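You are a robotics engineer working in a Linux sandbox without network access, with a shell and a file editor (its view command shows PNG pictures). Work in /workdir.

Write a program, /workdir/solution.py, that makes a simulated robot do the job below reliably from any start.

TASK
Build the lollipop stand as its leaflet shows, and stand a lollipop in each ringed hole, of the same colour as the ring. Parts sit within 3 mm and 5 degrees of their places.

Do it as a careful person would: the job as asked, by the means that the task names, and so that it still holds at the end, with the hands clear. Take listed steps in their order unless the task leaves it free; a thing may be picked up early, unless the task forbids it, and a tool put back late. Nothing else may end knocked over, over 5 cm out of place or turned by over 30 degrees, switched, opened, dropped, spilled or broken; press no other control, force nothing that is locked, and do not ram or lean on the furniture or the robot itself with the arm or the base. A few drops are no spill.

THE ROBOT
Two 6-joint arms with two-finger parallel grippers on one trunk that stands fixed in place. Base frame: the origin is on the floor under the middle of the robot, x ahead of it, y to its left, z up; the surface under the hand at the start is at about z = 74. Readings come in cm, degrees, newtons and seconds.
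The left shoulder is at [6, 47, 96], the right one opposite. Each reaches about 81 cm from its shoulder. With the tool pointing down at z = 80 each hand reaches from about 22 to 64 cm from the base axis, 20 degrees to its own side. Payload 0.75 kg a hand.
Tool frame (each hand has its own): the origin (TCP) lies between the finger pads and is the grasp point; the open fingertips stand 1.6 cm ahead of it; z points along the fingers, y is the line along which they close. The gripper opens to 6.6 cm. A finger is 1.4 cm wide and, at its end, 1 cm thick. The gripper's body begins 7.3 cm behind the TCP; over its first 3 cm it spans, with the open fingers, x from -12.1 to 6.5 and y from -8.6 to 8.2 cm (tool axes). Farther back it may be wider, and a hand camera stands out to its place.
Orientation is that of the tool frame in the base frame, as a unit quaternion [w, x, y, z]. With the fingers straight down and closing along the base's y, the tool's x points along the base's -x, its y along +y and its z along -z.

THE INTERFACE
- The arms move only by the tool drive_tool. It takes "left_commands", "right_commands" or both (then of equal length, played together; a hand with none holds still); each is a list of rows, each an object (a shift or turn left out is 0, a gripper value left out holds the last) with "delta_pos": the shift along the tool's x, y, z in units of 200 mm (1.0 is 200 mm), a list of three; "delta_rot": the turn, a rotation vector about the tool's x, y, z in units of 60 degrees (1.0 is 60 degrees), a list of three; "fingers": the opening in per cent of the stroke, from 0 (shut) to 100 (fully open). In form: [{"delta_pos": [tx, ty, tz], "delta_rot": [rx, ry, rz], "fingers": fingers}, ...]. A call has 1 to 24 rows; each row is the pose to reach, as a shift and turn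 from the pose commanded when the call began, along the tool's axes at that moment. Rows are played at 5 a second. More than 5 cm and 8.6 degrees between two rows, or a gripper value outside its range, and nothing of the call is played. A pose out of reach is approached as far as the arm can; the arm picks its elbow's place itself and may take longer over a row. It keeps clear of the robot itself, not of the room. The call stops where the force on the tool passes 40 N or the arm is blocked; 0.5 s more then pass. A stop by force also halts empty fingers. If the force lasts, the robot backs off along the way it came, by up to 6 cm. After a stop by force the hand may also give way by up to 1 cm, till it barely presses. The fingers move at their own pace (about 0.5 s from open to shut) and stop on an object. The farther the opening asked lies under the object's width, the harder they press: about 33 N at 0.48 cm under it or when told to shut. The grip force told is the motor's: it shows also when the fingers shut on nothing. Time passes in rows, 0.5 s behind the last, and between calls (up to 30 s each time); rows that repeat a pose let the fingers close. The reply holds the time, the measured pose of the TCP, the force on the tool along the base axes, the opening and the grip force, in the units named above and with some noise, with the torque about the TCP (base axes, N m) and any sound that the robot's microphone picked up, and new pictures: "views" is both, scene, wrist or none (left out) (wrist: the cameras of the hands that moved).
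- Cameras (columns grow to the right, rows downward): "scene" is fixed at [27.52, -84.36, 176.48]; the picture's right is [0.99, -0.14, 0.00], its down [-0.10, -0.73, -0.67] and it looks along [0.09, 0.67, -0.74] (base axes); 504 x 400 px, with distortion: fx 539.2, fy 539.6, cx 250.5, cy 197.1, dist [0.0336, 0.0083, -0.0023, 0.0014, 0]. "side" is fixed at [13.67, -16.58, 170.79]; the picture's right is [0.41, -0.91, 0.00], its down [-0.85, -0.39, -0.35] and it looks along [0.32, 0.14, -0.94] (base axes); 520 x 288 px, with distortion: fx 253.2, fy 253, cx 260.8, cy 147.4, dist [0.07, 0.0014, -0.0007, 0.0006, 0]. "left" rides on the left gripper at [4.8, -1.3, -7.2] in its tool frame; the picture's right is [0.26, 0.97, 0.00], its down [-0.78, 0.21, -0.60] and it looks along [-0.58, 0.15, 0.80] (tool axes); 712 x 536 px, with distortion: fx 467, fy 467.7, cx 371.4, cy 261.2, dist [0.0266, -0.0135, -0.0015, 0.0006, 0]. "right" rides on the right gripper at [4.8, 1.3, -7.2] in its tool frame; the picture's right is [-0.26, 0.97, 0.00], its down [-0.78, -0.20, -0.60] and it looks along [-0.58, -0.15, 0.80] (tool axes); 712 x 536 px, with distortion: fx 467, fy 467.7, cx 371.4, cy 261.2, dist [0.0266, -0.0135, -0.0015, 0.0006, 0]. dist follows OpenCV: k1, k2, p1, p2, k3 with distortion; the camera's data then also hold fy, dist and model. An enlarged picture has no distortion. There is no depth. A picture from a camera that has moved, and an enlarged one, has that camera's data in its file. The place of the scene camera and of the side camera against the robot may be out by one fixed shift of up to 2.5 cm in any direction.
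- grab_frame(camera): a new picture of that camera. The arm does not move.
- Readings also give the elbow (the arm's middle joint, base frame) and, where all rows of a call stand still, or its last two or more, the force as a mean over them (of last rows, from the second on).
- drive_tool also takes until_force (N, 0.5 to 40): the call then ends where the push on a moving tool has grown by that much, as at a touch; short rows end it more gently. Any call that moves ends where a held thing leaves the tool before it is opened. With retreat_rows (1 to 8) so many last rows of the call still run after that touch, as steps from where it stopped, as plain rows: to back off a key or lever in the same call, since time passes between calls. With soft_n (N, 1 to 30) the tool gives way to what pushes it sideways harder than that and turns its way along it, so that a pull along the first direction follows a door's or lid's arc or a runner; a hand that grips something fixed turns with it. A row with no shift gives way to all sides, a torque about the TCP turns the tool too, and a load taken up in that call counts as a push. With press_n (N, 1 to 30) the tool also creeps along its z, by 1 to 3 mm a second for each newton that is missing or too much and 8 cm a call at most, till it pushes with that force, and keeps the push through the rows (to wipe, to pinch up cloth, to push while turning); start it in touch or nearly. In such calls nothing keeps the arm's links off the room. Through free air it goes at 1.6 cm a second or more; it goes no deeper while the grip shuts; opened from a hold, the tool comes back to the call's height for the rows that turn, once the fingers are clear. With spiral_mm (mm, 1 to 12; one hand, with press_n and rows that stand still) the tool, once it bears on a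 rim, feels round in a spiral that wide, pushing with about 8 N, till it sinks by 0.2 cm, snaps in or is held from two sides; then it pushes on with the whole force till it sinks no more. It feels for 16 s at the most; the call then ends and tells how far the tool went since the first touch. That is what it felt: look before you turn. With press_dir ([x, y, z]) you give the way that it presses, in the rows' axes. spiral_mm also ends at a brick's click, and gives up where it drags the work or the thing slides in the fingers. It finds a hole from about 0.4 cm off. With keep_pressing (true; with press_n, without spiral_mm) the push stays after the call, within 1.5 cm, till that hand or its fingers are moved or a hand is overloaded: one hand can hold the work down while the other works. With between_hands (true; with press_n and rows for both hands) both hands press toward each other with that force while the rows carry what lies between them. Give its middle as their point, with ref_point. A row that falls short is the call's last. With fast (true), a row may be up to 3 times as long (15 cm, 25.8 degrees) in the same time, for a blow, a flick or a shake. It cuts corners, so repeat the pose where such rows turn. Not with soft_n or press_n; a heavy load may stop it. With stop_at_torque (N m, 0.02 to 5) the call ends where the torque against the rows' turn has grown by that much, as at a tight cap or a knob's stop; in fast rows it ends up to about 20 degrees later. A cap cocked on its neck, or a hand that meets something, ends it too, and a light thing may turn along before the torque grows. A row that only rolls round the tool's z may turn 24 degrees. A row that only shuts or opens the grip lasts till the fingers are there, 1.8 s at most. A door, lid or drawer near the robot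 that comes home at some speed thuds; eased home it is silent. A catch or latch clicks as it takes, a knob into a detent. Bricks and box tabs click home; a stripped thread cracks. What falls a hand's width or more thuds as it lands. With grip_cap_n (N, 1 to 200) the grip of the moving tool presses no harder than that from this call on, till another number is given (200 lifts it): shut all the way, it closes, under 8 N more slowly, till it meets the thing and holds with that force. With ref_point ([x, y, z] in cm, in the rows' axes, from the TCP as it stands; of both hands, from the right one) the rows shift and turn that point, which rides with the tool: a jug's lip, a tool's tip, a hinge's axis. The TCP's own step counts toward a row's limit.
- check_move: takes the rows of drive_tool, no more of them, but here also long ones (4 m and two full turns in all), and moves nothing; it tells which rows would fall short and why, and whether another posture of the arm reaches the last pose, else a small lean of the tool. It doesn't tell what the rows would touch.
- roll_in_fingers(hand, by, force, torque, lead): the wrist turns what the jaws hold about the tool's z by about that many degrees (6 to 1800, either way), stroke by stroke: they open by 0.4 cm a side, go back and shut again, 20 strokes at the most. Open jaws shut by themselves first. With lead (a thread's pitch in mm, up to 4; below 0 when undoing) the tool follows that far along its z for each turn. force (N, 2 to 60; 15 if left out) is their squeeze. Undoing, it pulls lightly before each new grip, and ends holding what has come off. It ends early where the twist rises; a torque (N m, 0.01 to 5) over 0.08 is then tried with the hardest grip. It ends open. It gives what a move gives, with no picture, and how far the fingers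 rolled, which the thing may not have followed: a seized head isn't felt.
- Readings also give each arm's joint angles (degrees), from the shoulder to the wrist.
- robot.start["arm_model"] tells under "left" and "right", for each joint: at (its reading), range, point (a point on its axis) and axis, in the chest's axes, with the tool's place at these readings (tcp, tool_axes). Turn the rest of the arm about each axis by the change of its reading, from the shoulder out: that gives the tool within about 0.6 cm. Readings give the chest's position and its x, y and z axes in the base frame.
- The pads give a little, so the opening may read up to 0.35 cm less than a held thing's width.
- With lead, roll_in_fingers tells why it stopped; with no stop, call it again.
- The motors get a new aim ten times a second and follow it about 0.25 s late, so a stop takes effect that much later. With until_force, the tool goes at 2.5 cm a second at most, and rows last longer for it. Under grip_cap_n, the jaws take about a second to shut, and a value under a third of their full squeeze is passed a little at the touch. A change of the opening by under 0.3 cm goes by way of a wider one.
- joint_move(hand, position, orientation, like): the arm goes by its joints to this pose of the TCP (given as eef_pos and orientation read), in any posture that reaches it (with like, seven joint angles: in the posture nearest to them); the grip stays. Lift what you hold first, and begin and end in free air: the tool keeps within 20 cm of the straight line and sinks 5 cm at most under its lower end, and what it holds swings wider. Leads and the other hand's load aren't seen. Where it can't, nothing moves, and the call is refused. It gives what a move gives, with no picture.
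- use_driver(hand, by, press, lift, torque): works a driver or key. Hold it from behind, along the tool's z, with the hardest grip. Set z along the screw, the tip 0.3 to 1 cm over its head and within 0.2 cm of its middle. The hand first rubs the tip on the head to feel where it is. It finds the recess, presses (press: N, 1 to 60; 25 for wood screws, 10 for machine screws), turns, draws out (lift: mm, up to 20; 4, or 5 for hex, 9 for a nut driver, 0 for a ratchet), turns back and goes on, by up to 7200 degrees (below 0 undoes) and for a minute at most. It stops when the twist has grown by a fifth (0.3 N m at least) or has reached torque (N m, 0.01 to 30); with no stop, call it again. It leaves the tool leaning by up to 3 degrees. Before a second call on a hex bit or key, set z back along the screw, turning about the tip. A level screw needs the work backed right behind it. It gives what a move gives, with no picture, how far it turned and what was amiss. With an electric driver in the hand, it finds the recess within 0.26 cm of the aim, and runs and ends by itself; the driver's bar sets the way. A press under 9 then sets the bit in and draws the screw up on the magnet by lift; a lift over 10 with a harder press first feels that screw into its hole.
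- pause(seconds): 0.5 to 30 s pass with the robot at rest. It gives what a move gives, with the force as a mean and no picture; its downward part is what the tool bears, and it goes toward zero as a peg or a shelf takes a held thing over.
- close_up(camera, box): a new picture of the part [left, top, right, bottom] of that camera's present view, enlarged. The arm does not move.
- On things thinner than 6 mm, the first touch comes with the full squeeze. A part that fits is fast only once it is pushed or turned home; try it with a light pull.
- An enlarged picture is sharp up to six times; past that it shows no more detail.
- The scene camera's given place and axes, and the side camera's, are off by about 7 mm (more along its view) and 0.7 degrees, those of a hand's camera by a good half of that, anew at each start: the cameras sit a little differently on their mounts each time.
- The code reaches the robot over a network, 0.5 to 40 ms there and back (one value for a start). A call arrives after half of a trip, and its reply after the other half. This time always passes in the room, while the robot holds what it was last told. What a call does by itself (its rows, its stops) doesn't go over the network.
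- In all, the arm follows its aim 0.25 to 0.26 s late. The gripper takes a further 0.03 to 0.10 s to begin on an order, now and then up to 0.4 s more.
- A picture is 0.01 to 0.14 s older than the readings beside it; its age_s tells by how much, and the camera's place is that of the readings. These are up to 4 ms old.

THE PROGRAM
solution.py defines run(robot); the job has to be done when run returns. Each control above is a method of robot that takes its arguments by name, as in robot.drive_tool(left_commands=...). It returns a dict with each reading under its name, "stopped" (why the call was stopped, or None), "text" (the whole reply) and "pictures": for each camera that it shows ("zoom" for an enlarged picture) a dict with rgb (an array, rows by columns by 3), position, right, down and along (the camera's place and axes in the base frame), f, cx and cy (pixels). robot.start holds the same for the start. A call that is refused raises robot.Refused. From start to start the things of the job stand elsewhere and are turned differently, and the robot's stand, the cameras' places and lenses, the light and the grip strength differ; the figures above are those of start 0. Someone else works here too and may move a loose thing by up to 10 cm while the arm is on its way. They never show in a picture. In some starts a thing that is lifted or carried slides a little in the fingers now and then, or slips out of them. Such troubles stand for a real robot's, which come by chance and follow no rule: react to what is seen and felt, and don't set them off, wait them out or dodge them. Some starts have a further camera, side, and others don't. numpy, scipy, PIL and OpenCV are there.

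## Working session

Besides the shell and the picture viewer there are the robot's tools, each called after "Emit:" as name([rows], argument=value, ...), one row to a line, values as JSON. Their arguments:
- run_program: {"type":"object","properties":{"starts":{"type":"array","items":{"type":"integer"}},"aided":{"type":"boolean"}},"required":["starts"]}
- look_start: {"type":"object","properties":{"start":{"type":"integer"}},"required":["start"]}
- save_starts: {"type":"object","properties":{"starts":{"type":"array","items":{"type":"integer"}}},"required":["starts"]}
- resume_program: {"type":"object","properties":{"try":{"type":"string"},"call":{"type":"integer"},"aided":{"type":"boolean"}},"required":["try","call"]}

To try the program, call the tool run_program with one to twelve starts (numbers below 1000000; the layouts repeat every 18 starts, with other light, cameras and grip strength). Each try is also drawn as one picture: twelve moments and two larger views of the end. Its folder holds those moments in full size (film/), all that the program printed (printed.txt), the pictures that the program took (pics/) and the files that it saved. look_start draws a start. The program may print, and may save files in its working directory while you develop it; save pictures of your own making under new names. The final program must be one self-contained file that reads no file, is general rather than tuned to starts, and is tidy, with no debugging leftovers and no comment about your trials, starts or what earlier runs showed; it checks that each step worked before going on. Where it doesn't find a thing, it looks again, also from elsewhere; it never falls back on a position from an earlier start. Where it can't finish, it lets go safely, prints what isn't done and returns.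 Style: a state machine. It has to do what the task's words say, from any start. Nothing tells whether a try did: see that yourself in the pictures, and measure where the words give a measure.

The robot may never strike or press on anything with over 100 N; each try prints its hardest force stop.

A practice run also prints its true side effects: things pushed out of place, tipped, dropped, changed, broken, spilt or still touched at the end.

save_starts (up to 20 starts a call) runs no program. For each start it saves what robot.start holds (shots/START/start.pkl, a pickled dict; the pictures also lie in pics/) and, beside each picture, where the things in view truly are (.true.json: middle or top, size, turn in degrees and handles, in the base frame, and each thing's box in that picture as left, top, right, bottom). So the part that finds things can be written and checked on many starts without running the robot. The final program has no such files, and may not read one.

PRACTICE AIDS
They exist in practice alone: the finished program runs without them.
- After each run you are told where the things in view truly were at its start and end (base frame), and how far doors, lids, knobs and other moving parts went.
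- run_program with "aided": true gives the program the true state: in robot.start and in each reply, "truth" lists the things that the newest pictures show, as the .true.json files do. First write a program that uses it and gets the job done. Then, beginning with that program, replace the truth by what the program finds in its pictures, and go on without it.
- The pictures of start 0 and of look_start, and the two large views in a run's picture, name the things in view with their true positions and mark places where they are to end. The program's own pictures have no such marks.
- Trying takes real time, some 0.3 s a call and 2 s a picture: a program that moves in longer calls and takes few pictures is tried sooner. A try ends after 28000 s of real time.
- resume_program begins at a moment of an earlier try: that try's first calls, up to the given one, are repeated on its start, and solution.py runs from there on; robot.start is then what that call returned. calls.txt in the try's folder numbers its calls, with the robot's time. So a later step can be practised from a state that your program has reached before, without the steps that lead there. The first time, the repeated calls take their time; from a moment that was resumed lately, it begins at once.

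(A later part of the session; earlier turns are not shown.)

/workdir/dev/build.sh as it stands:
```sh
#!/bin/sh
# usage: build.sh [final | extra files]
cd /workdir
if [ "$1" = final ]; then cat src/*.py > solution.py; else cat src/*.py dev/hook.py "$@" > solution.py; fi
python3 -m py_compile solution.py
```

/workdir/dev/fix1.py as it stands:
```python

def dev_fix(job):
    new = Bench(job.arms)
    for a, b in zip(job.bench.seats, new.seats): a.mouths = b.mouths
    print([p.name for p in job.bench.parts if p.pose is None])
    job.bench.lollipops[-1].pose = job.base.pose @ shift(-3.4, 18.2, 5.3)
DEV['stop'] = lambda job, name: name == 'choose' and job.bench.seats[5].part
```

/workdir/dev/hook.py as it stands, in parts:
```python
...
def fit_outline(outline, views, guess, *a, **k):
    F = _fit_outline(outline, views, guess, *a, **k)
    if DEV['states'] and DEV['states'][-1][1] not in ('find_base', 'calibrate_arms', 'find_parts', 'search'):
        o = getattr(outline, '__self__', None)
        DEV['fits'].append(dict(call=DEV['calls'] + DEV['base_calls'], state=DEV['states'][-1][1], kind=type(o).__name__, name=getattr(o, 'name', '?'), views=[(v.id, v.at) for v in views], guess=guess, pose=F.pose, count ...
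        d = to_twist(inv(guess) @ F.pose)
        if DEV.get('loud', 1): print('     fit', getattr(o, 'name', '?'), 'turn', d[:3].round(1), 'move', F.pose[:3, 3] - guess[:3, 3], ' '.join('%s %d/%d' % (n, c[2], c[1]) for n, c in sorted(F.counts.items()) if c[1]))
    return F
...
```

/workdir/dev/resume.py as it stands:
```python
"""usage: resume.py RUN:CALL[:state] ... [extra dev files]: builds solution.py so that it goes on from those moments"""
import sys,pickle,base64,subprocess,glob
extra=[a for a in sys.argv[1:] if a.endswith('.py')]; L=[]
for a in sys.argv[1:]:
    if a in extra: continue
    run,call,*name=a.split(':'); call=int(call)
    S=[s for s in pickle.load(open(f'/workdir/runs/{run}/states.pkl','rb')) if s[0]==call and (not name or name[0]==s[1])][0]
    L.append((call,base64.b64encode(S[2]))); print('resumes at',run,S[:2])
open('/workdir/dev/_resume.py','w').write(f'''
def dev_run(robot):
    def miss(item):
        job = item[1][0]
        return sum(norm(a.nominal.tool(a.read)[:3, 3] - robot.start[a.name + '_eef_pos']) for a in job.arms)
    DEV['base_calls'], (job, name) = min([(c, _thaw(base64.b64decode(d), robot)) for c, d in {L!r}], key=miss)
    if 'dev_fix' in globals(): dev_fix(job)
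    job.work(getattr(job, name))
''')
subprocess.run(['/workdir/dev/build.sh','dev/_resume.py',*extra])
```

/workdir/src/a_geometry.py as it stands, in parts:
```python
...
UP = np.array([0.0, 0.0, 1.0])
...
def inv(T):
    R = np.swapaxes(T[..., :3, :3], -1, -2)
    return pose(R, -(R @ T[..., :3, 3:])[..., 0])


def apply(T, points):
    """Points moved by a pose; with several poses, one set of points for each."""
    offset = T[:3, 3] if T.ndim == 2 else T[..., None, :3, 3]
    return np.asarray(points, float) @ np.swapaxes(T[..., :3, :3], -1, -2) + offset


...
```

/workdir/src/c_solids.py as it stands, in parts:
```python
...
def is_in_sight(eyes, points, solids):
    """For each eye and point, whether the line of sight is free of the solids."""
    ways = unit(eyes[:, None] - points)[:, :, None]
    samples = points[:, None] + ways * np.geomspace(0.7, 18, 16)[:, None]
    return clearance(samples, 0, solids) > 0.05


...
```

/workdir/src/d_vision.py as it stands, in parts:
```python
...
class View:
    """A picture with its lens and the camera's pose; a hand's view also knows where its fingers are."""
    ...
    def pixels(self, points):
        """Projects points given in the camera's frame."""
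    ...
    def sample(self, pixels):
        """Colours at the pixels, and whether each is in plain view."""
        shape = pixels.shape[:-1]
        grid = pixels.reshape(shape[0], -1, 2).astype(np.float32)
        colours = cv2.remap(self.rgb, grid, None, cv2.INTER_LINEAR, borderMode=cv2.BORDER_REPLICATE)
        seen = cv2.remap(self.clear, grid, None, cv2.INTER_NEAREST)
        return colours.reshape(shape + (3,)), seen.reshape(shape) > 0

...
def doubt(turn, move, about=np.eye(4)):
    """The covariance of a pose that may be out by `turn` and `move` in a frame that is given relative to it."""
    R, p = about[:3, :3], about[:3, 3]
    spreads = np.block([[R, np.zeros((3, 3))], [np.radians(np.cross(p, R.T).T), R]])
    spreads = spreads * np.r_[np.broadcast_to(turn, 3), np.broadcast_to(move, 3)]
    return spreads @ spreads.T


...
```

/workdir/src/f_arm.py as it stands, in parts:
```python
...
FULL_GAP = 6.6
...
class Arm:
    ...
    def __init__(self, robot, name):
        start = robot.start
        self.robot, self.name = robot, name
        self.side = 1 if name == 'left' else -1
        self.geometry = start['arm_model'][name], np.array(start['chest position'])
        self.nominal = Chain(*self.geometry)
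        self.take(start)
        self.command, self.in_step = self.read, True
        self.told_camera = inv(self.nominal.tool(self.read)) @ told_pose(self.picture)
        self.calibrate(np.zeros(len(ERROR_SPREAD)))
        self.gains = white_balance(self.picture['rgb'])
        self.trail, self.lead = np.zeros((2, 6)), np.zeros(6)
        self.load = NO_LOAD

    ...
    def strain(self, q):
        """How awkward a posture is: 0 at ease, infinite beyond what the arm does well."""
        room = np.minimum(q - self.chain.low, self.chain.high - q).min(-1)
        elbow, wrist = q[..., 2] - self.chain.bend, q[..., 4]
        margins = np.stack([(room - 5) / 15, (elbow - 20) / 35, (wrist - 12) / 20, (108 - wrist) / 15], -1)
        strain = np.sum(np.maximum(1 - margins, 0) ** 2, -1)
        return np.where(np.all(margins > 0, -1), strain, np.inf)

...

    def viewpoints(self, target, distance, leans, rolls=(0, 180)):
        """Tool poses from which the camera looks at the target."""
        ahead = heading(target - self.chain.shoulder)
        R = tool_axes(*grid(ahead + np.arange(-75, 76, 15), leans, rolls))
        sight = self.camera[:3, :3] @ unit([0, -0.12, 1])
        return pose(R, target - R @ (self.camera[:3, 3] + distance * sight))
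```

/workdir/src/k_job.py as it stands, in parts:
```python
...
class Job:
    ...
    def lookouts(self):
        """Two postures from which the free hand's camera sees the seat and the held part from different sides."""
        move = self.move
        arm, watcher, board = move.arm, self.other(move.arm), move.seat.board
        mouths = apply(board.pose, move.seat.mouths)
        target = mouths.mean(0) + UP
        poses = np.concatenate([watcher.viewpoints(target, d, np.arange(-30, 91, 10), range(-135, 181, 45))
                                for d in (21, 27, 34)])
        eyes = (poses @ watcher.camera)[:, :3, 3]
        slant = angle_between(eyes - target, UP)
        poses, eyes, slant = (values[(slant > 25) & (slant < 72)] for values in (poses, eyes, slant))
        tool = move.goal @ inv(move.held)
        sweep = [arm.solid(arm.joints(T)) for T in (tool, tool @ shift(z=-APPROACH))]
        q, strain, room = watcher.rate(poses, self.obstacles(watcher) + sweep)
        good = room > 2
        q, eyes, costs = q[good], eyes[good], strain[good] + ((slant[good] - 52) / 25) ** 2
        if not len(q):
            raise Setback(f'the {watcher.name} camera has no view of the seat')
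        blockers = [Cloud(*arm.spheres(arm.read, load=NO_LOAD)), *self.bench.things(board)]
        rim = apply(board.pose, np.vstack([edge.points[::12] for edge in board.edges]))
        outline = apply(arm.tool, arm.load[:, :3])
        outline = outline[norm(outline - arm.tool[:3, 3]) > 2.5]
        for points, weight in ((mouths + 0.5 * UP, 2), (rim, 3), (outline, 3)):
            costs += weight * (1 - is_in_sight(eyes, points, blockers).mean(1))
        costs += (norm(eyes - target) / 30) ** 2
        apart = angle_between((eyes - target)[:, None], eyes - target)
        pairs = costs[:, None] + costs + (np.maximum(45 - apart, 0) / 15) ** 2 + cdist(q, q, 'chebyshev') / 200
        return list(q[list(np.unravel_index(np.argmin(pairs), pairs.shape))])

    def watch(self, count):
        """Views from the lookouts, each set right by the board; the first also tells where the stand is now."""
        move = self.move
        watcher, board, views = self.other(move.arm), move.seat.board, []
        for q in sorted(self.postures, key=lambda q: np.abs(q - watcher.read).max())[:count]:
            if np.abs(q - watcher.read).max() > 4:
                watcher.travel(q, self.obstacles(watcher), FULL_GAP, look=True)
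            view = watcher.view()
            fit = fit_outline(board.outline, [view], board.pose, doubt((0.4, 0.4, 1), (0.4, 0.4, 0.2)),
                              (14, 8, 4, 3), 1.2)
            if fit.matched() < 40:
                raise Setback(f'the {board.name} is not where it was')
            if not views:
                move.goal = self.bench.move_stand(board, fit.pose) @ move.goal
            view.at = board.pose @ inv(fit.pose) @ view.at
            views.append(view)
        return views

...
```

View /workdir/v/m.png

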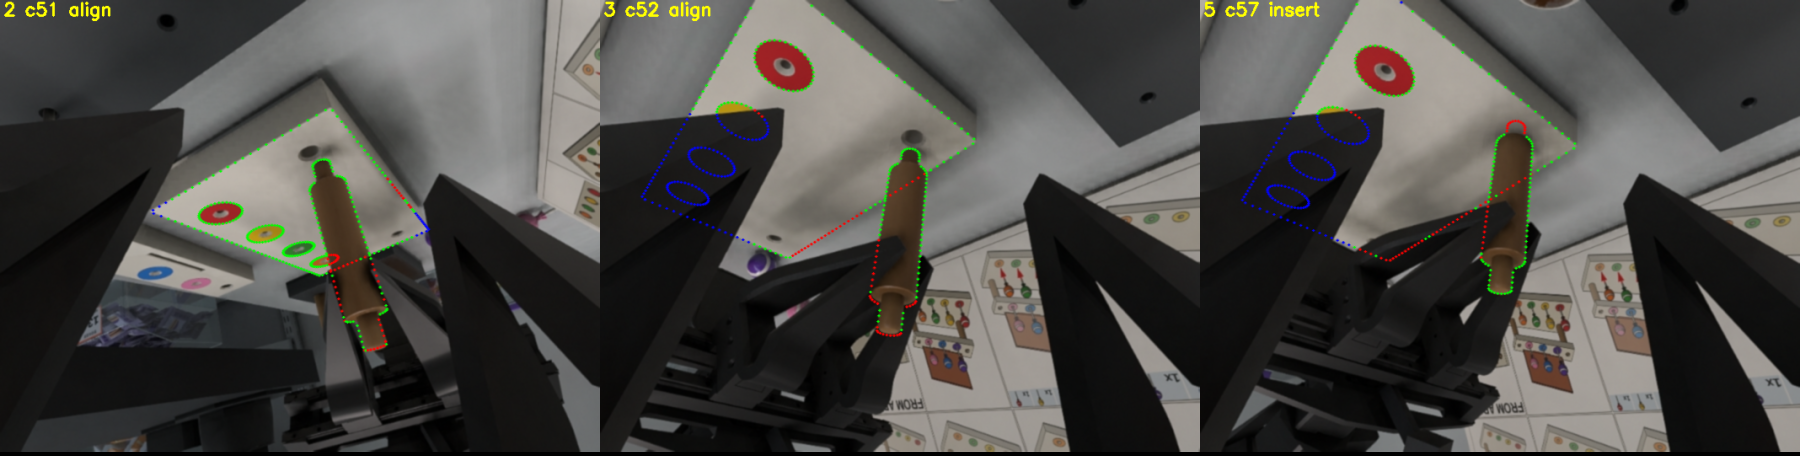

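```bash
cd /workdir && python3 - <<'E'
p='src/k_job.py'; s=open(p).read()
s=s.replace('''        q, eyes, costs = q[good], eyes[good], strain[good] + ((slant[good] - 52) / 25) ** 2
''','''        q, poses, eyes, costs = q[good], poses[good], eyes[good], strain[good] + ((slant[good] - 52) / 25) ** 2
''')
s=s.replace('''        for points, weight in ((mouths + 0.5 * UP, 2), (rim, 3), (outline, 3)):
            costs += weight * (1 - is_in_sight(eyes, points, blockers).mean(1))
''','''        for points, weight in ((mouths + 0.5 * UP, 3), (rim, 5), (outline, 3)):
            costs += weight * (1 - np.mean(is_in_sight(eyes, points, blockers) & watcher.pictures(poses, points), 1))
''')
s=s.replace('''            fit = fit_outline(board.outline, [view], board.pose, doubt((0.4, 0.4, 1), (0.4, 0.4, 0.2)),
                              (14, 8, 4, 3), 1.2)
''','''            slid = 0 if views else doubt((0, 0, 1), (0.3, 0.3, 0))
            fit = fit_outline(board.outline, [view], board.pose, doubt(0.15, 0.08) + slid, (14, 8, 4, 3), 1.2)
''')
open(p,'w').write(s)
p='src/f_arm.py'; s=open(p).read()
s=s.replace('''    def viewpoints(self''','''    def pictures(self, poses, points):
        """For each tool pose and point, whether it is in the picture beside the open fingers."""
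        return self.lens.sample(self.lens.pixels(apply(inv(poses @ self.camera), points)))[1]

    def viewpoints(self''')
s=s.replace('''        self.trail, self.lead =''','''        self.lens = View(self.picture, np.eye(4), self.gains, self.camera, FULL_GAP)
        self.trail, self.lead =''')
open(p,'w').write(s)
E
cat >> dev/fix1.py <<'E'
E
python3 - <<'E'
p='/workdir/dev/resume.py'; s=open(p).read()
s=s.replace("    if 'dev_fix' in","""    for a in job.arms:
        a.lens = View(robot.grab_frame(camera=a.name)['pictures'][a.name], np.eye(4), a.gains, a.camera, FULL_GAP)
    if 'dev_fix' in""")
open(p,'w').write(s)
E
python3 dev/resume.py 012_start8:45:grasp dev/fix1.py
```

```text
resumes at 012_start8 (45, 'grasp')
```

Emit:
resume_program(try="runs/012_start8", call=45)

```text
start 8: the program ran to its end; ended at 333 s after 81 calls; force stops 0; side effects: none; picture: runs/016_start8/film.png
truly, at the start (base frame, cm): stand post middle [36.4, -28.6, 79.5], turned -89.0 degrees; stand post middle [36.6, -35.6, 79.5], turned -89.0 degrees; stand shelf middle [33.6, -5.4, 74.9], turned -93.0 degrees; lollipop sign middle [45.7, -31.9, 80.7], turned -89.0 degrees; purple lollipop middle [55.1, -27.9, 74.9], turned -127.0 degrees; blue lollipop middle [62.8, 19.3, 74.9], turned 166.0 degrees; pink lollipop middle [58.3, 1.0, 74.9], turned -14.0 degrees; red lollipop middle [33.0, 16.2, 74.9], turned -28.0 degrees; yellow lollipop middle [32.7, 24.1, 74.9], turned 141.0 degrees; green lollipop middle [39.2, 23.8, 74.9], turned 121.0 degrees; orange lollipop middle [56.0, 26.2, 74.9], turned -5.0 degrees; brown lollipop middle [43.4, 9.7, 78.8], turned -129.0 degrees; stand base middle [46.8, -8.5, 75.3], turned -90.0 degrees; parts holder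 middle [41.0, -32.0, 75.0], turned -89.0 degrees; lollipop holder middle [46.8, 13.0, 75.0], turned -90.0 degrees; green toffee middle [38.5, -47.5, 75.2], turned -89.0 degrees
truly, at the end (base frame, cm): stand post middle [50.3, -17.1, 80.1], turned 176.0 degrees; stand post middle [50.3, 0.1, 80.1], turned -57.0 degrees; stand shelf middle [50.3, -8.5, 84.5], turned -90.0 degrees; lollipop sign middle [51.9, -8.4, 90.1], turned -90.0 degrees; purple lollipop middle [55.1, -27.9, 74.9], turned -127.0 degrees; blue lollipop middle [62.8, 19.3, 74.9], turned 166.0 degrees; pink lollipop middle [64.8, -35.4, 74.9], turned -96.0 degrees; red lollipop middle [33.0, 16.2, 74.9], turned -28.0 degrees; yellow lollipop middle [32.7, 24.1, 74.9], turned 141.0 degrees; green lollipop middle [39.2, 23.8, 74.9], turned 121.0 degrees; orange lollipop middle [56.0, 26.2, 74.9], turned -5.0 degrees; green toffee middle [54.1, -48.2, 75.2], turned 91.0 degrees; purple toffee middle [53.1, -53.5, 75.2], turned 9.0 degrees; purple toffee middle [46.4, -49.0, 75.2], turned -11.0 degrees; parts holder middle [40.8, -31.7, 75.0], turned -88.0 degrees; green toffee middle [44.5, -53.7, 75.2], turned -96.0 degrees
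 green 26/36 orange 27/36 red 36/36 rim 83/128 yellow 26/36
     fit shelf turn [-0.2 -0.7  0. ] move [-0.11 -0.03  0.11] blue 36/36 pink 36/36 purple 36/36 rim 83/100
[104 274s] choose 
[104 274s] approach ('sign', 'right', 0.7, 'seat')
     fit sign turn [-0.2  1.2  0.3] move [-0.19  0.12 -0.02] foot 24/24 side 12/45 tab 28/28 top 32/32
[108 288s] grasp 
     fit sign turn [-0.5 -2.  -0.2] move [ 0.3  -0.09  0.01] foot 9/12 side 4/15 tab 6/7 top 10/10
[111 292s] carry 
[112 296s] align 
     fit sign turn [ 0.2  0.2 -0. ] move [-0.03  0.03  0.02] foot 4/12 side 3/15 tab 2/7 top 10/10
     fit shelf turn [-0.  -0.  -0.1] move [-0.01  0.09  0.08] blue 36/36 pink 36/36 purple 36/36 rim 63/100
     fit shelf turn [-0. -0.  0.] move [-0.05 -0.01  0.04] blue 15/36 pink 0/36 purple 36/36 rim 43/100
     fit sign turn [-0.1  0.3 -0.1] move [ 0.08 -0.07 -0.33] foot 18/48 side 91/110 tab 53/56 top 40/58
     hover off [ 0.03 -0.08  1.98  0.03 -0.08  1.97] turn [-0.1  0.1 -0. ] F [-1.8, -0.3, 0.5] dq [-0.28  0.04  0.32  0.04 -0.24 -0.09] gap 0.24
[116 314s] insert 
     entry off [0.2  0.03 1.39 0.22 0.03 1.4 ] turn [ 0.  -0.2 -0.2] F [0.1, -0.3, 0.9] dq [-0.27 -0.06  1.02  0.21 -0.47 -0.5 ] gap 0.24
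     half off [ 0.1  -0.07  0.7   0.13 -0.07  0.7 ] turn [ 0.   0.  -0.2] F [1.1, 0.0, 0.9] dq [-0.19  0.1   0.65  0.13 -0.45 -0.43] gap 0.24
     push 1 off [ 0.13 -0.1   0.02  0.15 -0.1   0.03] turn [ 0.1 -0.2 -0.2] F [1.2, 0.7, 3.0] dq [-0.17  0.47  0.09 -0.11  0.18  0.01] gap 0.24
     fit shelf turn [-0.   0.  -0.3] move [ 0.06 -0.11  0.1 ] blue 6/36 pink 0/36 purple 31/36 rim 28/100
     fit sign turn [ 0.2 -0.7  0.2] move [-0.    0.07  0.29] foot 24/24 side 41/58 tab 2/28 top 26/34
     seen off [0.09 0.08 0.29 0.06 0.08 0.33] turn [ 0.3 -1.   0.2] F [1.2, 0.7, 3.0] dq [-0.17  0.47  0.09 -0.11  0.18  0.01] gap 0.24
[120 318s] release 
     fit shelf turn [-0.1  0.   0.4] move [-0.1  -0.02  0.1 ] blue 12/36 pink 0/36 purple 35/36 rim 34/100
     fit sign turn [ 0.2  0.3 -0.1] move [ 0.1  -0.    0.32] foot 24/24 side 41/58 tab 2/28 top 32/34
[123 321s] choose 
[123 321s] approach ('pink lollipop', 'right', 0.5, 'seat')
     fit pink lollipop turn [-0.  0. -0.] move [ 0.04 -0.1   0.12] head 18/48 stick 5/36 tip 0/6
EXCEPTION   File "solution.py", line 1807, in state
    return f(self)
  File "solution.py", line 1595, in approach
    raise Setback(f'the {part.name} is not where it was')
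<run_path>.Setback: the pink lollipop is not where it was

real 484 s, cpu 29 s
```

```bash
cd /workdir && grep -v "^\[" runs/016_start8/printed.txt | grep -v " fit base" | head -40 | cut -c1-150; cd dev; python3 fv.py 016_start8 | tr ';' '\n' | tail -22 | tr '\n' ';'; rm -f ../v/m.png; python3 fv.py 3 560 016_start8:-16,-12,-6,-7,-3,-1
```

```text
     fit post turn [0.2 0.3 0. ] move [-0.06 -0.03  0.09] body 9/16 pin 8/8 shoulder 9/9
     fit post turn [-0.  0.  0.] move [ 0.    0.01 -0.01] body 15/16 pin 8/8 shoulder 9/9
     fit post turn [-0.4  0.4  0. ] move [ 0.01 -0.16 -0.14] body 82/96 pin 64/68 shoulder 37/40
     hover off [ 0.14 -0.07  2.14] turn [ 0.  -0.4 -0.2] F [0.6, 0.0, 0.9] dq [-0.39  0.27  0.39  0.15 -0.05 -0.21] gap 1.84
     hover off [-0.01  0.12  2.16] turn [ 0.2 -0.  -0.1] F [0.1, 0.2, 0.4] dq [-0.5   0.22  0.5  -0.01 -0.05 -0.28] gap 1.84
     hover off [0.07 0.   2.2 ] turn [ 0.  -0.2  0.1] F [1.1, 1.3, 1.4] dq [-0.43  0.27  0.57  0.1  -0.15 -0.16] gap 1.84
     entry off [ 0.1  -0.01  1.16] turn [ 0.1  0.2 -0. ] F [-5.0, -4.2, 4.3] dq [-0.31  0.23  0.2   0.58 -0.45 -0.94] gap 1.84
     half off [0.22 0.16 1.13] turn [ 0.5  0.1 -0.1] F [-4.8, -2.6, 5.3] dq [-0.3   0.46  0.51  0.57 -0.63 -1.22] gap 1.84
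     push 1 off [0.22 0.1  0.1 ] turn [ 0.2 -0.  -0.3] F [-2.4, 1.5, 2.3] dq [-0.4   0.23  0.36 -0.09 -0.06 -0.49] gap 1.84
     push 2 off [ 0.17  0.09 -0.13] turn [ 0.  -0.1 -0.2] F [-2.2, -0.7, 5.1] dq [-0.46  0.17  0.53 -0.02 -0.04 -0.41] gap 1.83
     fit post turn [-1.3  1.2  0. ] move [ 0.32 -0.09  0.29] body 40/48 pin 20/36 shoulder 20/20
     seen off [0.11 0.06 0.17] turn [-1.7  0.3 -0.1] F [-2.2, -0.7, 5.1] dq [-0.46  0.17  0.53 -0.02 -0.04 -0.41] gap 1.83
     fit post turn [-0.  -0.7 -0. ] move [ 0.12 -0.04  0.09] body 48/48 pin 14/36 shoulder 20/20
     fit post turn [-1.3  0.2 -0. ] move [ 0.03  0.1  -0.03] body 48/48 shoulder 32/32
     fit post turn [-0.1  0.1  0. ] move [ 0.01  0.04 -0.06] body 19/19 pin 2/2 shoulder 12/14
     fit post turn [-0.   0.1  0. ] move [-0.    0.01 -0.02] body 19/19 pin 2/2 shoulder 11/14
     fit post turn [ 0.2 -0.8  0. ] move [ 0.05 -0.06 -0.15] body 74/96 pin 53/72 shoulder 30/40
     hover off [0.11 0.   2.15] turn [-0.2  0.   0.2] F [-0.2, -0.1, 2.1] dq [-0.4   0.22  0.8  -0.38 -0.33  0.7 ] gap 1.84
     entry off [0.01 0.16 1.38] turn [ 0.4 -0.2 -0.1] F [-1.3, 0.8, 5.1] dq [-0.47  0.72  0.61 -0.54 -0.24  0.5 ] gap 1.84
     half off [0.15 0.16 1.36] turn [ 0.5 -0.5 -0.3] F [-1.9, -0.6, 8.9] dq [-0.42  1.1   0.87 -0.5  -0.65  0.43] gap 1.84
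     push 1 off [ 0.51 -0.41  0.23] turn [ 0.  -0.5 -0.5] F [2.5, 1.2, 1.8] dq [ 0.14  0.58  0.79  0.07 -0.04  0.4 ] gap 1.84
     push 2 off [ 0.37 -0.44 -0.12] turn [ 0.1 -0.3 -0.9] F [0.5, 0.5, 1.3] dq [ 0.15  0.5   0.56  0.01  0.31 -0.  ] gap 1.83
     fit post turn [-2.7  0.8 -0. ] move [-0.34  0.07  0.07] body 31/48 pin 8/34 shoulder 15/20
     seen off [ 0.02 -0.34 -0.05] turn [ 1.5  2.2 -0.8] F [0.5, 0.5, 1.3] dq [ 0.15  0.5   0.56  0.01  0.31 -0.  ] gap 1.83
     fit post turn [ 0.6 -0.4 -0. ] move [-0.02 -0.05 -0.01] body 48/48 pin 14/32 shoulder 20/20
     fit shelf turn [0.2 0.1 0.1] move [-0.08  0.03 -0.05] blue 36/36 pink 17/17 purple 36/36 rim 70/70
     fit shelf turn [0.3 0.2 0.2] move [0.01 0.09 0.03] blue 36/36 pink 21/21 purple 36/36 rim 45/58
     fit shelf turn [-0.1 -0.2 -0. ] move [-0.   -0.01  0.01] blue 36/36 pink 21/21 purple 36/36 rim 32/58
     fit shelf turn [-0.1 -0.2 -0.1] move [ 0.04 -0.05 -0.37] blue 72/72 pink 54/72 purple 72/72 rim 124/200
     hover off [-0.07 -0.03  2.03 -0.06 -0.03  1.98] turn [0.2 0.4 0.1] F [0.5, -0.4, 0.2] dq [-0.31  0.25  0.36  0.29 -0.31 -0.41] gap 4.76
     entry off [-0.04  0.02  0.85 -0.03  0.02  0.85] turn [0.  0.2 0. ] F [-1.2, -1.0, -0.3] dq [-0.33  0.07  0.48  0.28 -0.35 -0.44] gap 4.76
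     half off [0.04 0.05 0.47 0.03 0.05 0.44] turn [ 0.1 -0.  -0. ] F [-0.6, 0.6, 0.3] dq [-0.35  0.17  0.48  0.35 -0.19 -0.48] gap 4.76
     push 1 off [-0.13 -0.15 -0.27 -0.11 -0.15 -0.22] turn [-0.2  0.5  0.1] F [-2.9, -1.9, 1.5] dq [-0.22  0.27  0.31  0.17 -0.51 -0.32] gap 4.76
     fit shelf turn [-0.1 -0.2  0.1] move [-0.1  -0.04  0.31] blue 36/36 pink 36/36 purple 36/36 rim 78/100
     seen off [-0.17 -0.08  0.03 -0.13 -0.08  0.11] turn [-0.3  0.3  0.2] F [-2.9, -1.9, 1.5] dq [-0.22  0.27  0.31  0.17 -0.51 -0.32] gap 4.76
     fit shelf turn [-0.2 -0.7  0. ] move [-0.11 -0.03  0.11] blue 36/36 pink 36/36 purple 36/36 rim 83/100
     fit sign turn [-0.2  1.2  0.3] move [-0.19  0.12 -0.02] foot 24/24 side 12/45 tab 28/28 top 32/32
     fit sign turn [-0.5 -2.  -0.2] move [ 0.3  -0.09  0.01] foot 9/12 side 4/15 tab 6/7 top 10/10
     fit sign turn [ 0.2  0.2 -0. ] move [-0.03  0.03  0.02] foot 4/12 side 3/15 tab 2/7 top 10/10
     fit shelf turn [-0.  -0.  -0.1] move [-0.01  0.09  0.08] blue 36/36 pink 36/36 purple 36/36 rim 63/100
 19 88 approach shelf; 20 92 grasp shelf; 21 94 align shelf; 22 95 align base; 23 96 align base; 24 96 align shelf; 25 101 insert base; 26 101 insert shelf; 27 104 release base; 28 104 release shelf; 29 108 approach sign; 30 111 grasp sign; 31 113 align sign; 32 114 align shelf; 33 115 align shelf; 34 115 align sign; 35 120 insert shelf; 36 120 insert sign; 37 123 release shelf; 38 123 release sign; 39 126 approach pink lollipop; 
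```

View /workdir/v/m.png

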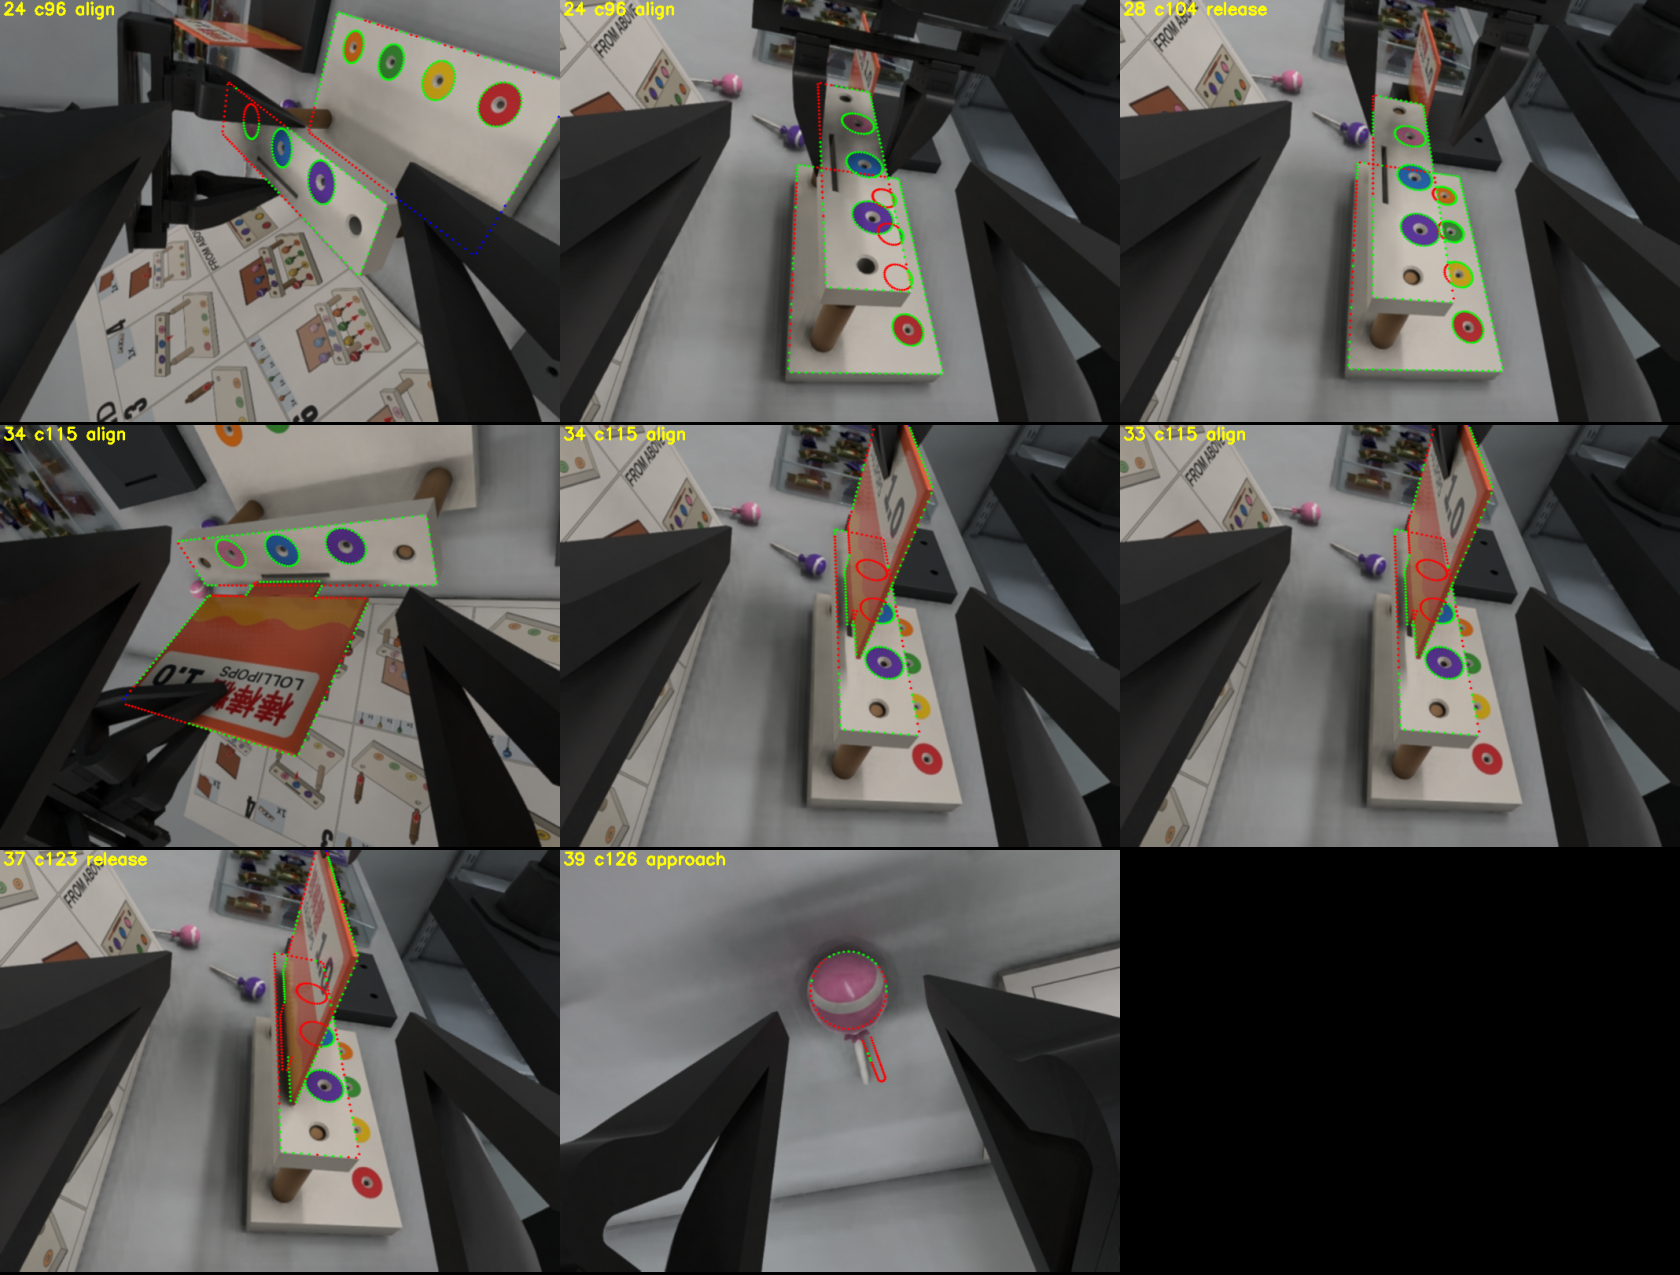

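```bash
cd /workdir; wc -l src/*.py dev/*.py; cat dev/build.sh; cat src/a_geometry.py src/b_chain.py src/c_solids.py
```

```text
   130 src/a_geometry.py
    48 src/b_chain.py
    69 src/c_solids.py
   249 src/d_vision.py
   223 src/e_parts.py
   243 src/f_arm.py
   273 src/g_finding.py
   212 src/h_plan.py
   292 src/k_job.py
    10 dev/_resume.py
    26 dev/cam.py
    61 dev/common.py
    39 dev/devlib.py
    55 dev/e1.py
    26 dev/e2.py
    26 dev/e3.py
    36 dev/e4.py
    57 dev/e5.py
    57 dev/e6.py
     7 dev/fix1.py
    26 dev/fv.py
    92 dev/hook.py
    84 dev/kin.py
    15 dev/mont.py
    20 dev/resume.py
     8 dev/t1.py
    23 dev/t10.py
    13 dev/t11.py
    33 dev/t12.py
    30 dev/t13.py
    29 dev/t14.py
     7 dev/t15.py
    18 dev/t16.py
    21 dev/t17.py
    13 dev/t18.py
    20 dev/t19.py
     8 dev/t2.py
    10 dev/t20.py
     7 dev/t21.py
     5 dev/t22.py
    15 dev/t23.py
    10 dev/t24.py
    16 dev/t25.py
    10 dev/t26.py
    72 dev/t3.py
    42 dev/t4.py
    13 dev/t5.py
    45 dev/t6.py
    20 dev/t7.py
    26 dev/t8.py
    29 dev/t9.py
    27 dev/world.py
  2946 total
#!/bin/sh
# usage: build.sh [final | extra files]
cd /workdir
if [ "$1" = final ]; then cat src/*.py > solution.py; else cat src/*.py dev/hook.py "$@" > solution.py; fi
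python3 -m py_compile solution.py
"""Builds the lollipop stand and stands a lollipop in each ringed hole.

Lengths are in cm, angles in degrees, and a pose is a 4 x 4 matrix.
"""
import itertools
import math
from dataclasses import dataclass, field

import cv2
import numpy as np
from scipy.optimize import least_squares
from scipy.spatial.distance import cdist
from scipy.spatial.transform import Rotation


# ---------------------------------------------------------------- geometry

UP = np.array([0.0, 0.0, 1.0])


def norm(v):
    return np.linalg.norm(v, axis=-1)


def unit(v):
    v = np.asarray(v, float)
    return v / np.maximum(norm(v), 1e-12)[..., None]


def rot(vector):
    """Rotation matrix of a rotation vector."""
    return cv2.Rodrigues(np.radians(np.asarray(vector, float)))[0]


def rotvec(R):
    return np.degrees(Rotation.from_matrix(R).as_rotvec())


def about_axis(axis, angles):
    """Rotations about a coordinate axis, for one angle or an array of them."""
    angles = np.radians(angles)
    i, j = (axis + 1) % 3, (axis + 2) % 3
    R = np.zeros(np.shape(angles) + (3, 3))
    R[..., axis, axis] = 1
    R[..., i, i] = R[..., j, j] = np.cos(angles)
    R[..., j, i] = np.sin(angles)
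    R[..., i, j] = -R[..., j, i]
    return R


def rx(angles):
    return about_axis(0, angles)


def ry(angles):
    return about_axis(1, angles)


def rz(angles):
    return about_axis(2, angles)


def pose(R=np.eye(3), p=(0, 0, 0)):
    T = np.zeros(np.broadcast_shapes(np.shape(R)[:-2], np.shape(p)[:-1]) + (4, 4))
    T[..., :3, :3], T[..., :3, 3], T[..., 3, 3] = R, p, 1
    return T


def shift(x=0.0, y=0.0, z=0.0):
    return pose(p=(x, y, z))


def inv(T):
    R = np.swapaxes(T[..., :3, :3], -1, -2)
    return pose(R, -(R @ T[..., :3, 3:])[..., 0])


def apply(T, points):
    """Points moved by a pose; with several poses, one set of points for each."""
    offset = T[:3, 3] if T.ndim == 2 else T[..., None, :3, 3]
    return np.asarray(points, float) @ np.swapaxes(T[..., :3, :3], -1, -2) + offset


def from_twist(x):
    return pose(rot(x[:3]), x[3:6])


def to_twist(T):
    return np.concatenate([rotvec(T[..., :3, :3]), T[..., :3, 3]], -1)


def angle_between(a, b):
    return np.degrees(np.arccos(np.clip(np.sum(unit(a) * unit(b), -1), -1, 1)))


def wrap(angle):
    return (angle + 180) % 360 - 180


def heading(v):
    v = np.asarray(v)
    return np.degrees(np.arctan2(v[..., 1], v[..., 0]))


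def turn_onto(a, b):
    """The smallest rotation that takes direction a to direction b."""
    axis = np.cross(a, b)
    if norm(axis) < 1e-9:
        axis = np.cross(a, np.eye(3)[np.argmin(np.abs(a))])
    return rot(unit(axis) * angle_between(a, b))


def levelled(T):
    """The same pose with its z axis set upright."""
    return pose(turn_onto(T[:3, 2], UP) @ T[:3, :3], T[:3, 3])


def blend(A, B, t):
    R = A[:3, :3] @ rot(t * rotvec(A[:3, :3].T @ B[:3, :3]))
    return pose(R, A[:3, 3] + t * (B[:3, 3] - A[:3, 3]))


def grid(*ranges):
    """Every combination of the values, as one flat array for each range."""
    return [values.ravel() for values in np.meshgrid(*ranges, indexing='ij')]


def tool_axes(azimuth, lean, roll=0.0):
    """Fingers leaning from straight down toward the azimuth; roll 0 has the camera underneath."""
    return rz(azimuth) @ ry(180 - np.asarray(lean)) @ rz(roll)


# ---------------------------------------------------------------- kinematics

DRIVEN = [0, 1, 3, 4, 5, 6]


class Chain:
    """An arm's kinematics. Its joints are waist, shoulder, elbow, forearm roll, wrist and tool roll.

    `errors` holds the joints' zero errors and the twist by which the arm's mounting is out.
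    """

    def __init__(self, model, chest, errors=np.zeros(12)):
        point = np.array(model['point'])[DRIVEN] + chest
        self.low, self.high = np.array(model['range'])[DRIVEN].T
        self.offsets = errors[:6]
        self.mount = pose(p=point[1]) @ from_twist(errors[6:12])
        self.shoulder = self.mount[:3, 3]
        self.upper = norm(point[2] - point[1])
        self.fore = norm(point[4] - point[2])
        self.hand = norm(np.array(model['tcp']) + chest - point[4])
        self.bend = angle_between(point[2] - point[1], UP) - model['at'][1]

    def links(self, q):
        """Elbow, wrist and tool pose for one set of joint angles or an array of them."""
        q = np.moveaxis(q + self.offsets, -1, 0)
        waist = self.mount[:3, :3] @ rz(q[0])
        elbow = self.shoulder + self.upper * (waist @ ry(q[1] + self.bend))[..., 2]
        R = waist @ ry(q[1] + q[2])
        wrist = elbow + self.fore * R[..., 2]
        R = R @ rz(q[3]) @ ry(q[4]) @ rz(q[5])
        return elbow, wrist, pose(R, wrist + self.hand * R[..., 2])

    def tool(self, q):
        return self.links(q)[2]

    def joints(self, T):
        """Joint angles for tool poses, elbow up and wrist bent forward; NaN where out of reach."""
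        T = inv(self.mount) @ T
        w = T[..., :3, 3] - self.hand * T[..., :3, 2]
        c = (norm(w) ** 2 - self.upper ** 2 - self.fore ** 2) / (2 * self.upper * self.fore)
        bend = np.arccos(np.where(np.abs(c) < 1, c, np.nan))
        rise = np.arctan2(self.fore * np.sin(bend), self.upper + self.fore * c)
        waist, upper, bend = heading(w), angle_between(w, UP) - np.degrees(rise), np.degrees(bend)
        M = ry(-upper - bend) @ rz(-waist) @ T[..., :3, :3]
        return np.stack([waist, upper - self.bend, bend + self.bend, heading(M[..., 2]),
                         angle_between(M[..., 2], UP), heading(M[..., 2, :] * [-1, 1, 1])], -1) - self.offsets


# ---------------------------------------------------------------- keeping clear

@dataclass
class Solid:
    """A box with rounded edges: all points within `radius` of the box of these half sizes."""
    frame: np.ndarray
    half: tuple
    radius: float = 0.0

    def distance(self, points):
        return norm(np.maximum(np.abs(apply(inv(self.frame), points)) - self.half, 0)) - self.radius


@dataclass
class Cloud:
    """A solid made of spheres."""
    centres: np.ndarray
    radii: np.ndarray

    def distance(self, points):
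        return np.min(cdist(points, self.centres) - self.radii, 1)


class Relief:
    """The marked half-centimetre cells of a level grid, raised to a height."""

    def __init__(self, frame, mask, height):
        self.frame, self.height = frame, height
        self.gaps = np.clip(cv2.distanceTransform(np.uint8(~mask), cv2.DIST_L2, 5) / 2 - 0.25, 0, 50)

    def distance(self, points):
        x, y, z = np.moveaxis(apply(inv(self.frame), points), -1, 0)
        row, column = (np.clip(np.rint(2 * v), 0, n - 1).astype(int) for v, n in zip((y, x), self.gaps.shape))
        return np.hypot(self.gaps[row, column], np.maximum(z - self.height, 0))


def block(frame, xs, ys, zs, radius=0.0):
    low, high = np.array([xs, ys, zs], float).T
    return Solid(frame @ pose(p=(low + high) / 2), (high - low) / 2, radius)


def clearance(centres, radii, solids):
    """The least gap between sets of spheres (..., n, 3) and the solids."""
    points = centres.reshape(-1, 3)
    gaps = np.full(len(points), 50.0)
    for solid in solids:
        gaps = np.minimum(gaps, solid.distance(points))
    return np.min(gaps.reshape(centres.shape[:-1]) - radii, -1)


def is_in_sight(eyes, points, solids):
    """For each eye and point, whether the line of sight is free of the solids."""
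    ways = unit(eyes[:, None] - points)[:, :, None]
    samples = points[:, None] + ways * np.geomspace(0.7, 18, 16)[:, None]
    return clearance(samples, 0, solids) > 0.05


def hand_spheres(gap):
    """Spheres (x, y, z, radius) that fill a gripper in its tool frame."""
    finger = ((1.1, 0.25, 0.5), (0.3, 0.6, 0.55), (-0.7, 0.8, 0.7), (-1.9, 1.05, 0.9), (-3.3, 1.35, 1.15),
              (-5.0, 1.75, 1.35), (-6.6, 1.75, 1.35))
    pairs = list(itertools.product((-1, 1), repeat=2))
    spheres = [(sx * x, sy * (gap / 2 + r), z, r) for z, x, r in finger for sx, sy in pairs]
    spheres += [(sx * 1.5, sy * y, -8.8, 2.7) for y in (1.2, 3.6, 5.4, 7.0) for sx, sy in pairs]
    spheres += [(x, y, z, 2.9) for x, z in ((-10.3, -10.6), (-8.0, -11.5), (-5.5, -12.0)) for y in (-1.3, 1.3)]
    spheres += [(5.2, -1.4, -7.8, 2.7), (5.2, 1.4, -7.8, 2.7), (-1.2, 0, -13, 4.6), (0, 0, -17, 4), (0, 0, -21, 4)]
    return np.array(spheres)
```

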